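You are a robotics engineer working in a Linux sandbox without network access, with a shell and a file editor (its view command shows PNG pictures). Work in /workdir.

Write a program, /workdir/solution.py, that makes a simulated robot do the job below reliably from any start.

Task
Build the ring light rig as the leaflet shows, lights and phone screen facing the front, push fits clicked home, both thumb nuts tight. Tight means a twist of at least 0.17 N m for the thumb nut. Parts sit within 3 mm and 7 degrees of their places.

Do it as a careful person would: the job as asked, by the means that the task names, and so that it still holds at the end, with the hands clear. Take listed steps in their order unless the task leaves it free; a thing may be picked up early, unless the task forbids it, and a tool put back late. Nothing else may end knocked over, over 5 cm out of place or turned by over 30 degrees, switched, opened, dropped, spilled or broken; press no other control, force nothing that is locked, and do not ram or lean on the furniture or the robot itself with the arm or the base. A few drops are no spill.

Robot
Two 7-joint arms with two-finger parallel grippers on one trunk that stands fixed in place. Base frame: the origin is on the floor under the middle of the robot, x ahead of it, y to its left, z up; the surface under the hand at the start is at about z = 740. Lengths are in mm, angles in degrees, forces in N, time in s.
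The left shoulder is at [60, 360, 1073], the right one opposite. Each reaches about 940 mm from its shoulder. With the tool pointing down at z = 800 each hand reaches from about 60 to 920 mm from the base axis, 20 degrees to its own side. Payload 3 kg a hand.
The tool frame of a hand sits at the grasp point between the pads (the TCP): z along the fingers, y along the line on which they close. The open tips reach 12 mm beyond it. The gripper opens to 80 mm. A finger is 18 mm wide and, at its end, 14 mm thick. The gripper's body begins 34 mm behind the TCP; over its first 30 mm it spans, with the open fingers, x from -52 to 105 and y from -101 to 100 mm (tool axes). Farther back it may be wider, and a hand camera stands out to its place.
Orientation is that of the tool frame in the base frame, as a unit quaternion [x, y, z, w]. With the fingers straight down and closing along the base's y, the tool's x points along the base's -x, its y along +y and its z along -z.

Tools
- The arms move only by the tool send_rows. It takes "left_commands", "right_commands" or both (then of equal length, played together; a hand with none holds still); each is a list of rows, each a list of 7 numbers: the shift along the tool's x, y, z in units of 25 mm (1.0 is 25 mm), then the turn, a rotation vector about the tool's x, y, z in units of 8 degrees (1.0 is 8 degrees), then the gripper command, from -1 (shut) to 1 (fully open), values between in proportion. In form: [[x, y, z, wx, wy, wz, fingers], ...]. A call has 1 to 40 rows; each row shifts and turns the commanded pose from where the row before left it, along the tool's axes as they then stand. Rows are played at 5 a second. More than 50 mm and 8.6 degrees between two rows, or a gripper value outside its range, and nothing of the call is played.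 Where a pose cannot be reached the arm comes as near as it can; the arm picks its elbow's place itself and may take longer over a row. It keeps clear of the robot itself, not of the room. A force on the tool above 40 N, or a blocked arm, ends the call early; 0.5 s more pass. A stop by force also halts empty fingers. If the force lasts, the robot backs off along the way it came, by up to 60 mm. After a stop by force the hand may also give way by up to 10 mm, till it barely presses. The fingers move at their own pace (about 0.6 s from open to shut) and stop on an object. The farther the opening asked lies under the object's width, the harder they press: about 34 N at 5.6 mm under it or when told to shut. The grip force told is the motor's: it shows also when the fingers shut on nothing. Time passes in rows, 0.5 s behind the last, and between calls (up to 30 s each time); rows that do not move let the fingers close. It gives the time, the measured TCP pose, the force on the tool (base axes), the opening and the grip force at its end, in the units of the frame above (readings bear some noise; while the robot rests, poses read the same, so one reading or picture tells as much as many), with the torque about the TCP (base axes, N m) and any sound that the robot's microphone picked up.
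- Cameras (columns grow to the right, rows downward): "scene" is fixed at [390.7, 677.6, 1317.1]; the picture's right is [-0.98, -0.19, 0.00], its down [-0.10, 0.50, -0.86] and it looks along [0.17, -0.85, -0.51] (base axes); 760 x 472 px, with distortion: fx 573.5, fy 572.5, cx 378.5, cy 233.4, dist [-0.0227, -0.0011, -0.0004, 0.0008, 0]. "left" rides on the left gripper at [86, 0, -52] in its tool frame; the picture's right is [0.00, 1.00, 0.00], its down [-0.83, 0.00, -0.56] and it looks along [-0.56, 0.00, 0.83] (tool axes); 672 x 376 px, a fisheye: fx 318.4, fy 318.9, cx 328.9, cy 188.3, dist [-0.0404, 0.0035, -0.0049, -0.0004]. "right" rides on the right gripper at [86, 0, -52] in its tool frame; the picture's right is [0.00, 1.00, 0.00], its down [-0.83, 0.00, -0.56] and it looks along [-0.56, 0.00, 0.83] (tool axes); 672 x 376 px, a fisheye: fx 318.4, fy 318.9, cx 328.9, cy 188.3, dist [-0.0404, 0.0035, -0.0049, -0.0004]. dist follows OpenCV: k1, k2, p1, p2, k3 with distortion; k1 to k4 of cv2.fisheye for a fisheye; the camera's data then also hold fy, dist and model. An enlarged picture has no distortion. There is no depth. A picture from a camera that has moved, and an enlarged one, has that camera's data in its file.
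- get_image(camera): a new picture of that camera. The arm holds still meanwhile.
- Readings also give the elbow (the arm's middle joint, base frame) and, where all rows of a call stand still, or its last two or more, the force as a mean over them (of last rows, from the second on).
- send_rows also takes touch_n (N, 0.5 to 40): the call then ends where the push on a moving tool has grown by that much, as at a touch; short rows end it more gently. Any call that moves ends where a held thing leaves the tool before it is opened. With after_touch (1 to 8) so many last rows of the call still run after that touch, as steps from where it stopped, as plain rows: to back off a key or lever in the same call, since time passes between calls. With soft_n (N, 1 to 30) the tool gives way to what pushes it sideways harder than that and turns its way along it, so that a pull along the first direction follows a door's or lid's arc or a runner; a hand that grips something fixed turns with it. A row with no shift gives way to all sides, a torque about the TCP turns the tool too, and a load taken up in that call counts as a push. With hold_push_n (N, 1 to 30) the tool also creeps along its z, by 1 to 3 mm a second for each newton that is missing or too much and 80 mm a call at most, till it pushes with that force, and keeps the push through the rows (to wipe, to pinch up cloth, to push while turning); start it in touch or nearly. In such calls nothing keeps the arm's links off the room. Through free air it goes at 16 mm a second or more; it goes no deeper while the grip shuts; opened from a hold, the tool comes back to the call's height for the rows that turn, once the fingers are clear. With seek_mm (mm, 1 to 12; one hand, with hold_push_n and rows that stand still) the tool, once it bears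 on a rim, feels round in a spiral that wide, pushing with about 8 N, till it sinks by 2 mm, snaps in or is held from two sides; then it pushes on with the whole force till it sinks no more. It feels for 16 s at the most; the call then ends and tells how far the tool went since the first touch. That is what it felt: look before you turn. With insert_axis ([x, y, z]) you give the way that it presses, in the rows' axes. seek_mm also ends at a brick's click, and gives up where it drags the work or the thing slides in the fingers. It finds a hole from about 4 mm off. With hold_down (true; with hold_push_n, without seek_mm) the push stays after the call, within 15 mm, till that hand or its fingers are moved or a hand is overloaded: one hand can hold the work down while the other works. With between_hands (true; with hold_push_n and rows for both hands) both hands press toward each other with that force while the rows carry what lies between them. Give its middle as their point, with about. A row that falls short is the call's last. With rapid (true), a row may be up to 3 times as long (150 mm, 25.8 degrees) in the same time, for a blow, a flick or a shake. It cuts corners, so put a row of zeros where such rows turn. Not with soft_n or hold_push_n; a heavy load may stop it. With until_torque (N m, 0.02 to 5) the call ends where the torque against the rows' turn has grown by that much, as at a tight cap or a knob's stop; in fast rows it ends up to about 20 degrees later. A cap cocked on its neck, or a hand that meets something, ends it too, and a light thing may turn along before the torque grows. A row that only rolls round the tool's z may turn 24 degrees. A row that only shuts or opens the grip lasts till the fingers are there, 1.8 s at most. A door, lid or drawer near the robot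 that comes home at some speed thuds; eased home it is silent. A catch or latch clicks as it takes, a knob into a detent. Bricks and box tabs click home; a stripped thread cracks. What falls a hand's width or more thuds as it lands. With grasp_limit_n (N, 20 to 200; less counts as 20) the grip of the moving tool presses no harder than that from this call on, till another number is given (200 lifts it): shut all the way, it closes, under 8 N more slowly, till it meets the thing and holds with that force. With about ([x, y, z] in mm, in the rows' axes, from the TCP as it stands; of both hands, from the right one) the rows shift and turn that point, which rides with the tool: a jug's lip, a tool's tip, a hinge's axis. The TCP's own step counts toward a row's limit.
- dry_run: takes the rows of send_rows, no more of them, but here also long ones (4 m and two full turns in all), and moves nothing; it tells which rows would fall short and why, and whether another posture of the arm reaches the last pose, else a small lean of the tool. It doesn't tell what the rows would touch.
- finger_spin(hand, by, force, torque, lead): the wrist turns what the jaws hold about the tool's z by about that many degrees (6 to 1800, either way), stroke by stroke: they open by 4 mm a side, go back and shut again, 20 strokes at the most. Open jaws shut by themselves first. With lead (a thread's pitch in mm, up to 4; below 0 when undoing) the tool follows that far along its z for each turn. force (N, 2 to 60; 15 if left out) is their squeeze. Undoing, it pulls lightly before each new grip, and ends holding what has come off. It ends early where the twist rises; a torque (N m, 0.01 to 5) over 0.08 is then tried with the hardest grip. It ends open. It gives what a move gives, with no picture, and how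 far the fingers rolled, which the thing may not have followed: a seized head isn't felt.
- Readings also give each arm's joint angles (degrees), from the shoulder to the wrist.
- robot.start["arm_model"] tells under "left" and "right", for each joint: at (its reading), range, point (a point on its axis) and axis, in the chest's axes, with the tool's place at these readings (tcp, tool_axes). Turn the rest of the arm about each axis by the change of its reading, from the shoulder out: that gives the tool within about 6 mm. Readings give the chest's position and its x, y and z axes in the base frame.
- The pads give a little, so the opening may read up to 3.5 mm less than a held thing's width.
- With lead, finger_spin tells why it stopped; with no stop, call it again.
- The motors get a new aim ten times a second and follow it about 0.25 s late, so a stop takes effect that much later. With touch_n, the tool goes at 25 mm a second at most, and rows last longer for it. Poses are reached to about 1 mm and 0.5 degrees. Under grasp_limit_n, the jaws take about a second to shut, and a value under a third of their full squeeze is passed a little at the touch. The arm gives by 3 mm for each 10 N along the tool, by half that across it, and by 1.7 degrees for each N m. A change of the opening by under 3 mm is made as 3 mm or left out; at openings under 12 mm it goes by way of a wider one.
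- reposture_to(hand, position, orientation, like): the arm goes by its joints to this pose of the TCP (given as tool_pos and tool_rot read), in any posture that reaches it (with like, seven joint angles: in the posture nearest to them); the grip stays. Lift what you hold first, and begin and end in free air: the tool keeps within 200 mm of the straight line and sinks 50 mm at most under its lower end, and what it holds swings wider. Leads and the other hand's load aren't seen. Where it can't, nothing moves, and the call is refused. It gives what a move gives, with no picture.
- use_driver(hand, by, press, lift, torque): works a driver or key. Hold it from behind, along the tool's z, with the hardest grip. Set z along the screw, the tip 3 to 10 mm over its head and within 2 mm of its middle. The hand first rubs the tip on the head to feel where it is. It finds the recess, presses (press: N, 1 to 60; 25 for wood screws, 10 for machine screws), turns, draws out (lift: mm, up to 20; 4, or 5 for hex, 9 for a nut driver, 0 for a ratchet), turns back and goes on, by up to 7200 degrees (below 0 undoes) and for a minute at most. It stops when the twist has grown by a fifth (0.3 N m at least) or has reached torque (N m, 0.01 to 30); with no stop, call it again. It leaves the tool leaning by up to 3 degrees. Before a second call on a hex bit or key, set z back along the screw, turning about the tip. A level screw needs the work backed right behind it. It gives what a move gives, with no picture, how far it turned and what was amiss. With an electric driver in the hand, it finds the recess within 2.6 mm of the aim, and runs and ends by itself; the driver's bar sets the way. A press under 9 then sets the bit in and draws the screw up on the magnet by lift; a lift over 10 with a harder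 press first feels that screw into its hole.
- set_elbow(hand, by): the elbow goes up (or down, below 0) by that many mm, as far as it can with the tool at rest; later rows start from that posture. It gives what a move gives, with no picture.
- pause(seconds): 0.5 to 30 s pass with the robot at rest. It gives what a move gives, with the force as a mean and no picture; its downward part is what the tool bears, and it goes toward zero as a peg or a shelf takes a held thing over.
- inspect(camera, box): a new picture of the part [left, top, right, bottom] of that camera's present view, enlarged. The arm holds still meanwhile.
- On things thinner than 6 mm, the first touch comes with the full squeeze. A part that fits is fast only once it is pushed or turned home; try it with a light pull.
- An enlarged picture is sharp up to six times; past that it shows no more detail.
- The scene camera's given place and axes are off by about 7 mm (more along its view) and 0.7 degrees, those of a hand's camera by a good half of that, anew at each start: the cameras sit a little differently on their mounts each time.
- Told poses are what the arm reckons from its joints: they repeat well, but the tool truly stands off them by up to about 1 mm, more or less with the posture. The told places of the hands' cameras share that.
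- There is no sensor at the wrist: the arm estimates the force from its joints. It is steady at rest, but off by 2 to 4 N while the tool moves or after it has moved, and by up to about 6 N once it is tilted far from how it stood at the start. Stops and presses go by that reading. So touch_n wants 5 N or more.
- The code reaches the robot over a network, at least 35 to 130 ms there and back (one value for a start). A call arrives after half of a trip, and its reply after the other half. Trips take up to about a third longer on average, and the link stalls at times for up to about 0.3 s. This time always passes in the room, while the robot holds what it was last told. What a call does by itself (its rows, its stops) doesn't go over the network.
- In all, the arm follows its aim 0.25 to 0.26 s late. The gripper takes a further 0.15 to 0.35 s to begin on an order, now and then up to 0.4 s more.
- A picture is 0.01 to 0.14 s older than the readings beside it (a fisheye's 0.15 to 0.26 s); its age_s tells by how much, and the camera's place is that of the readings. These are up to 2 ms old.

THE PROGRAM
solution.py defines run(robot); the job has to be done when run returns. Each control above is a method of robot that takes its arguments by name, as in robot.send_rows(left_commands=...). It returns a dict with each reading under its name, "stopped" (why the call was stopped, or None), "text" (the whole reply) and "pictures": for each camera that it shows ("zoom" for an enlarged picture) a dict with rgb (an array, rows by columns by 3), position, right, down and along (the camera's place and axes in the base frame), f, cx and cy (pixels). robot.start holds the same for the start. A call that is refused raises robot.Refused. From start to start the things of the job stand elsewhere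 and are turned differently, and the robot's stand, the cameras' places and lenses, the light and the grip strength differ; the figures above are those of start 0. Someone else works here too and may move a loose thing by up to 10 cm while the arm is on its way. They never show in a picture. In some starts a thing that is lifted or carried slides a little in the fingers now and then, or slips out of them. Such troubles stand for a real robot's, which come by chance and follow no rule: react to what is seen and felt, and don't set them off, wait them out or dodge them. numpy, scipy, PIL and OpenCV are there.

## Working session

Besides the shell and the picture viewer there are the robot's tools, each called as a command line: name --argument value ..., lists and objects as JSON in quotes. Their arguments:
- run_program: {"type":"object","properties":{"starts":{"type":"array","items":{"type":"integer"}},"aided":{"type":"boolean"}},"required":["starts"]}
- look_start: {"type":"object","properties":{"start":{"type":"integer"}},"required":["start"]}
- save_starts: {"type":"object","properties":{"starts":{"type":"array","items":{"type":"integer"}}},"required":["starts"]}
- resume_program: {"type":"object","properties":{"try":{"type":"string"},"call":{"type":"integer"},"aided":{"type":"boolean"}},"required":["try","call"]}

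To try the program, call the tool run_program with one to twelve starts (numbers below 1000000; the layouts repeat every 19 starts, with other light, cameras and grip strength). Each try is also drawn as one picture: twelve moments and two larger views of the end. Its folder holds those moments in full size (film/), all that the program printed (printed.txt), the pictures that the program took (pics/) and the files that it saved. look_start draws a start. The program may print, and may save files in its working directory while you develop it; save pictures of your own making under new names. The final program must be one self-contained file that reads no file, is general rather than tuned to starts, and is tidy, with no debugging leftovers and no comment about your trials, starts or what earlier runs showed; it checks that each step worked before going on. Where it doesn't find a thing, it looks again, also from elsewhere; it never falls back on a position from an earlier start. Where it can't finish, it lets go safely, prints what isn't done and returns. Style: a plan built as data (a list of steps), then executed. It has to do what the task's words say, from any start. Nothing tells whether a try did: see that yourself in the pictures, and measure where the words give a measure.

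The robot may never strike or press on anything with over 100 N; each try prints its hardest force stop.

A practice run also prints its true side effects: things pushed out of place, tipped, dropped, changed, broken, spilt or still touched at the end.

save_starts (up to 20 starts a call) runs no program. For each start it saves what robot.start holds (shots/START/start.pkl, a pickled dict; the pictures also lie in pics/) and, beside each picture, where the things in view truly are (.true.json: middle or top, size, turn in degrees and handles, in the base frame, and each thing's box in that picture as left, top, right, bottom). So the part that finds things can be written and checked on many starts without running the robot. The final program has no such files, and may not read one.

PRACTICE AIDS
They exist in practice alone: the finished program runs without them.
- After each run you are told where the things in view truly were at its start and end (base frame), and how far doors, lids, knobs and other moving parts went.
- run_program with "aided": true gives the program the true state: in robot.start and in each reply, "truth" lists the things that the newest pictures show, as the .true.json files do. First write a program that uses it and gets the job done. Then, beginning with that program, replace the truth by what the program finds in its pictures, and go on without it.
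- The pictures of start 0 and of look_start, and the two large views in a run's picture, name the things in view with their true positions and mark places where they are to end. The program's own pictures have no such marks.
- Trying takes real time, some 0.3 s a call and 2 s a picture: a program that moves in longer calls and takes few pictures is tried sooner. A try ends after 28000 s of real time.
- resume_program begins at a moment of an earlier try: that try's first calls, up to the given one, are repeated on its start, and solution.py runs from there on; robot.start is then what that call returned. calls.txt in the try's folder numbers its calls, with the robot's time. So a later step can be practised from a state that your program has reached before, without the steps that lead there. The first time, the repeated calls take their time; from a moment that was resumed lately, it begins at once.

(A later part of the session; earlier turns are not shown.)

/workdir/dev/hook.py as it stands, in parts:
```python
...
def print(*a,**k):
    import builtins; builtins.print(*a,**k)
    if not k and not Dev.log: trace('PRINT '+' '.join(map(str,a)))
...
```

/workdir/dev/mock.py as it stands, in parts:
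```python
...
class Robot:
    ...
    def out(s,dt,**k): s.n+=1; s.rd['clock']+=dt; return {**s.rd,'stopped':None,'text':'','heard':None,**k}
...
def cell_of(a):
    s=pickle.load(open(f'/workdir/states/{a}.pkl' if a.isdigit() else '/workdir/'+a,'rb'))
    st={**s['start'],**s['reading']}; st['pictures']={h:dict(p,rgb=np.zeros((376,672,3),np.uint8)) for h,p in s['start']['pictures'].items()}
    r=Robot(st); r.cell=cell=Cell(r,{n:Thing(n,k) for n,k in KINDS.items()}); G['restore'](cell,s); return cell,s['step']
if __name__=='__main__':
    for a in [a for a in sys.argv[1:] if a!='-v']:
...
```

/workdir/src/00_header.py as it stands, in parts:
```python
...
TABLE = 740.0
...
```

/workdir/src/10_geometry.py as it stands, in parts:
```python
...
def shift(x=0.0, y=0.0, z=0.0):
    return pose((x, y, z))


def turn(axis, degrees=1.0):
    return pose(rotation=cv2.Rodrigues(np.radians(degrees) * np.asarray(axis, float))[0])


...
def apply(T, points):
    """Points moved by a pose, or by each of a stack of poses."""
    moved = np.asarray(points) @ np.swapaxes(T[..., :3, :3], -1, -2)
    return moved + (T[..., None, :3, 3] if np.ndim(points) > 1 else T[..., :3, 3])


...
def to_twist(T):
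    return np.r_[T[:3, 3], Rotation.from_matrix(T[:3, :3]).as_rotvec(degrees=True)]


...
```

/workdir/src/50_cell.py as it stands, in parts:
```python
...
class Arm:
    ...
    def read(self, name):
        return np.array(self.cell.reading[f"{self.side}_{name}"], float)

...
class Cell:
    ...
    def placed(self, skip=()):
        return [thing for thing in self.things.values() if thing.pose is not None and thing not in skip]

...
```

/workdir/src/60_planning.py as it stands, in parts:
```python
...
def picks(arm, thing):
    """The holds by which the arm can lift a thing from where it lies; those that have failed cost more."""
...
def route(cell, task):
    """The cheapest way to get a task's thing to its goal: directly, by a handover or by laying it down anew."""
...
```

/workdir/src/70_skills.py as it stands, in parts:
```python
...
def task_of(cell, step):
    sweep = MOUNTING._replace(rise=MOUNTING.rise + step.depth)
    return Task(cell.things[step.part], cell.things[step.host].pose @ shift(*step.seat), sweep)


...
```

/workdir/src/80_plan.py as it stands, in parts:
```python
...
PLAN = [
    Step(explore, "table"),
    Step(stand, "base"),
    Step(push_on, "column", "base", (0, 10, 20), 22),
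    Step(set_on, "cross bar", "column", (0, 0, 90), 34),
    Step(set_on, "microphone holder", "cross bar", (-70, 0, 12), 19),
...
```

View /tmp/a.png

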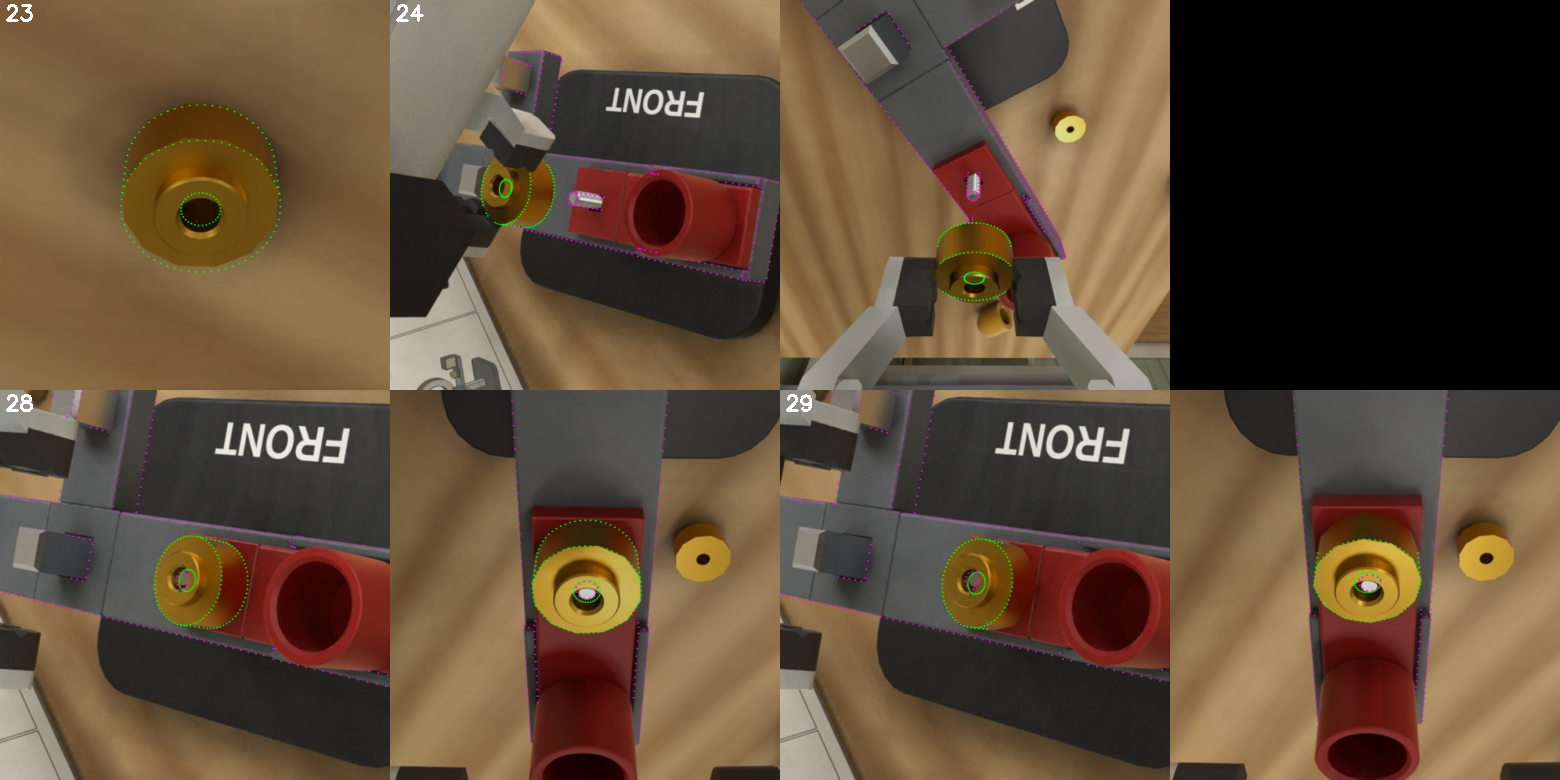

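```bash
cd /workdir && cat > dev/plot.py <<'EOF'
"""plot.py state... -> /tmp/a.png top views"""
import sys; sys.argv,args=sys.argv[:1],sys.argv[1:]
exec(open('/workdir/dev/mock.py').read().split("if __name__")[0])
def top(cell):
    im=np.full((430,720,3),255,np.uint8); px=lambda p:np.c_[(480-p[:,1])/2,(1140-p[:,0])/2].astype(np.int32)
    t=cell.table; cv2.rectangle(im,tuple(px(t)[0].tolist()),tuple(px(t)[1].tolist()),(0,0,0))
    col={'black':(0,0,0),'red':(0,0,255),'blue':(255,0,0),'yellow':(0,200,220),'pink':(180,130,255),'wood':(60,120,180)}
    for th in cell.placed():
        for s in th.kind.hull.solids: cv2.polylines(im,[cv2.convexHull(px(apply(th.pose,s.points)))],True,col.get(s.colour,(130,130,130)))
    for x in range(400,1101,100): cv2.putText(im,str(x),(0,(1140-x)//2),0,0.35,(0,0,0))
    for y in range(-800,401,200): cv2.putText(im,str(y),((480-y)//2,425),0,0.35,(0,0,0))
    return im
ims=[cv2.putText(top(cell_of(a)[0]),a,(30,20),0,0.6,(0,0,255)) for a in args]; ims+=[ims[0]*0]*(len(ims)%2)
cv2.imwrite('/tmp/a.png',np.vstack([np.hstack(ims[k:k+2]) for k in range(0,len(ims),2)]))
EOF
python3 dev/plot.py 0 2 3 5 && cat > /tmp/t.py <<'EOF'
import sys; sys.argv=sys.argv[:1]
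exec(open('/workdir/dev/mock.py').read().split("if __name__")[0])
def costs(cell,place):
    poses={t:t.pose for t in cell.things.values()}; cell.things['base'].pose=place; out=[]
    for step in PLAN:
        if step.host:
            task=task_of(cell,step); r=route(cell,task); out.append(f"{step.part[:6]} {r.arm and r.arm.side[0]}{r.cost:.1f}"); task.thing.pose=task.goal
            lh={screw_on: spinning_holds, clamp_on: clamping_holds}.get(step.skill)
            if lh: o=lh(cell,task.thing); out.append(f"({o[0].cost:.1f})" if o else '(NONE)')
    for t,T in poses.items(): t.pose=T
    print(to_twist(place)[[0,1,5]].round(),' '.join(out))
for n,pl in [('0',[(690,-155,-90),(495,250,-105),(675,-215,-60),(720,-260,-120)]),('2',[(645,-240,-90),(480,240,-120),(465,-60,-105),(720,-255,-90)]),('5',[(705,-95,-105),(627,-161,-96)])]:
    cell,k=cell_of(n); print('start',n)
    for x,y,a in pl: costs(cell,shift(x,y,TABLE)@turn(Z,a))
m=cell.things['microphone']; print([len(picks(a,m).cost) for a in cell.arms])
EOF
python3 /tmp/t.py
```

```text
start 0
[ 690. -155.  -90.] column r0.0 cross  r1.4 microp l0.7 fill l r0.0 first  r1.0 (1.3) second r1.0 (1.9) microp r5.3 foam w r9.2 ring l r5.0 phone  r5.0 (4.4) phone r0.6
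[ 495.  250. -105.] column r0.0 cross  l0.9 microp l0.7 fill l r0.3 first  l1.0 (1.3) second l1.0 (2.0) microp r5.6 foam w r1.5 ring l r4.0 phone  r3.5 (4.8) phone r0.6
[ 675. -215.  -60.] column r0.0 cross  r1.1 microp r0.7 fill l r0.0 first  r1.0 (1.1) second r1.0 (1.6) microp r10.2 foam w Noneinf ring l r4.9 phone  r5.2 (4.6) phone r1.3
[ 720. -260. -120.] column r0.0 cross  r1.4 microp r0.8 fill l r0.0 first  r1.0 (1.6) second r1.0 (2.1) microp Noneinf foam w r2.2 ring l r4.5 phone  Noneinf (4.6) phone r1.8
start 2
[ 645. -240.  -90.] column r0.1 cross  r0.9 microp r1.4 fill l r0.0 first  l1.4 (1.4) second r1.2 (1.9) microp r7.6 foam w l2.0 ring l r5.1 phone  r5.7 (4.6) phone r1.5
[ 480.  240. -120.] column r0.1 cross  l0.9 microp r1.7 fill l l1.2 first  l1.0 (1.0) second l1.0 (1.3) microp l2.2 foam w l1.6 ring l r3.9 phone  r3.3 (4.7) phone r0.8
[ 465.  -60. -105.] column r0.1 cross  l1.1 microp r0.8 fill l Noneinf first  r1.4 (1.3) second Noneinf (2.0) microp l2.6 foam w l3.0 ring l r4.2 phone  r30.1 (4.6) phone r0.8
[ 720. -255.  -90.] column r0.1 cross  r0.9 microp r0.7 fill l r0.7 first  r1.0 (1.3) second r1.2 (1.8) microp Noneinf foam w l1.7 ring l r5.2 phone  r5.9 (4.9) phone r2.4
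start 5
[ 705.  -95. -105.] column l0.2 cross  l1.0 microp l0.8 fill l r0.0 first  l1.0 (1.2) second r1.0 (2.0) microp Noneinf foam w l3.1 ring l r4.5 phone  r5.6 (4.6) phone r0.8
[ 627. -161.  -96.] column l0.0 cross  l0.9 microp r1.0 fill l r0.0 first  l1.0 (1.3) second r1.0 (1.9) microp Noneinf foam w l8.8 ring l r4.8 phone  Noneinf (4.6) phone r1.6
[24, 0]
```

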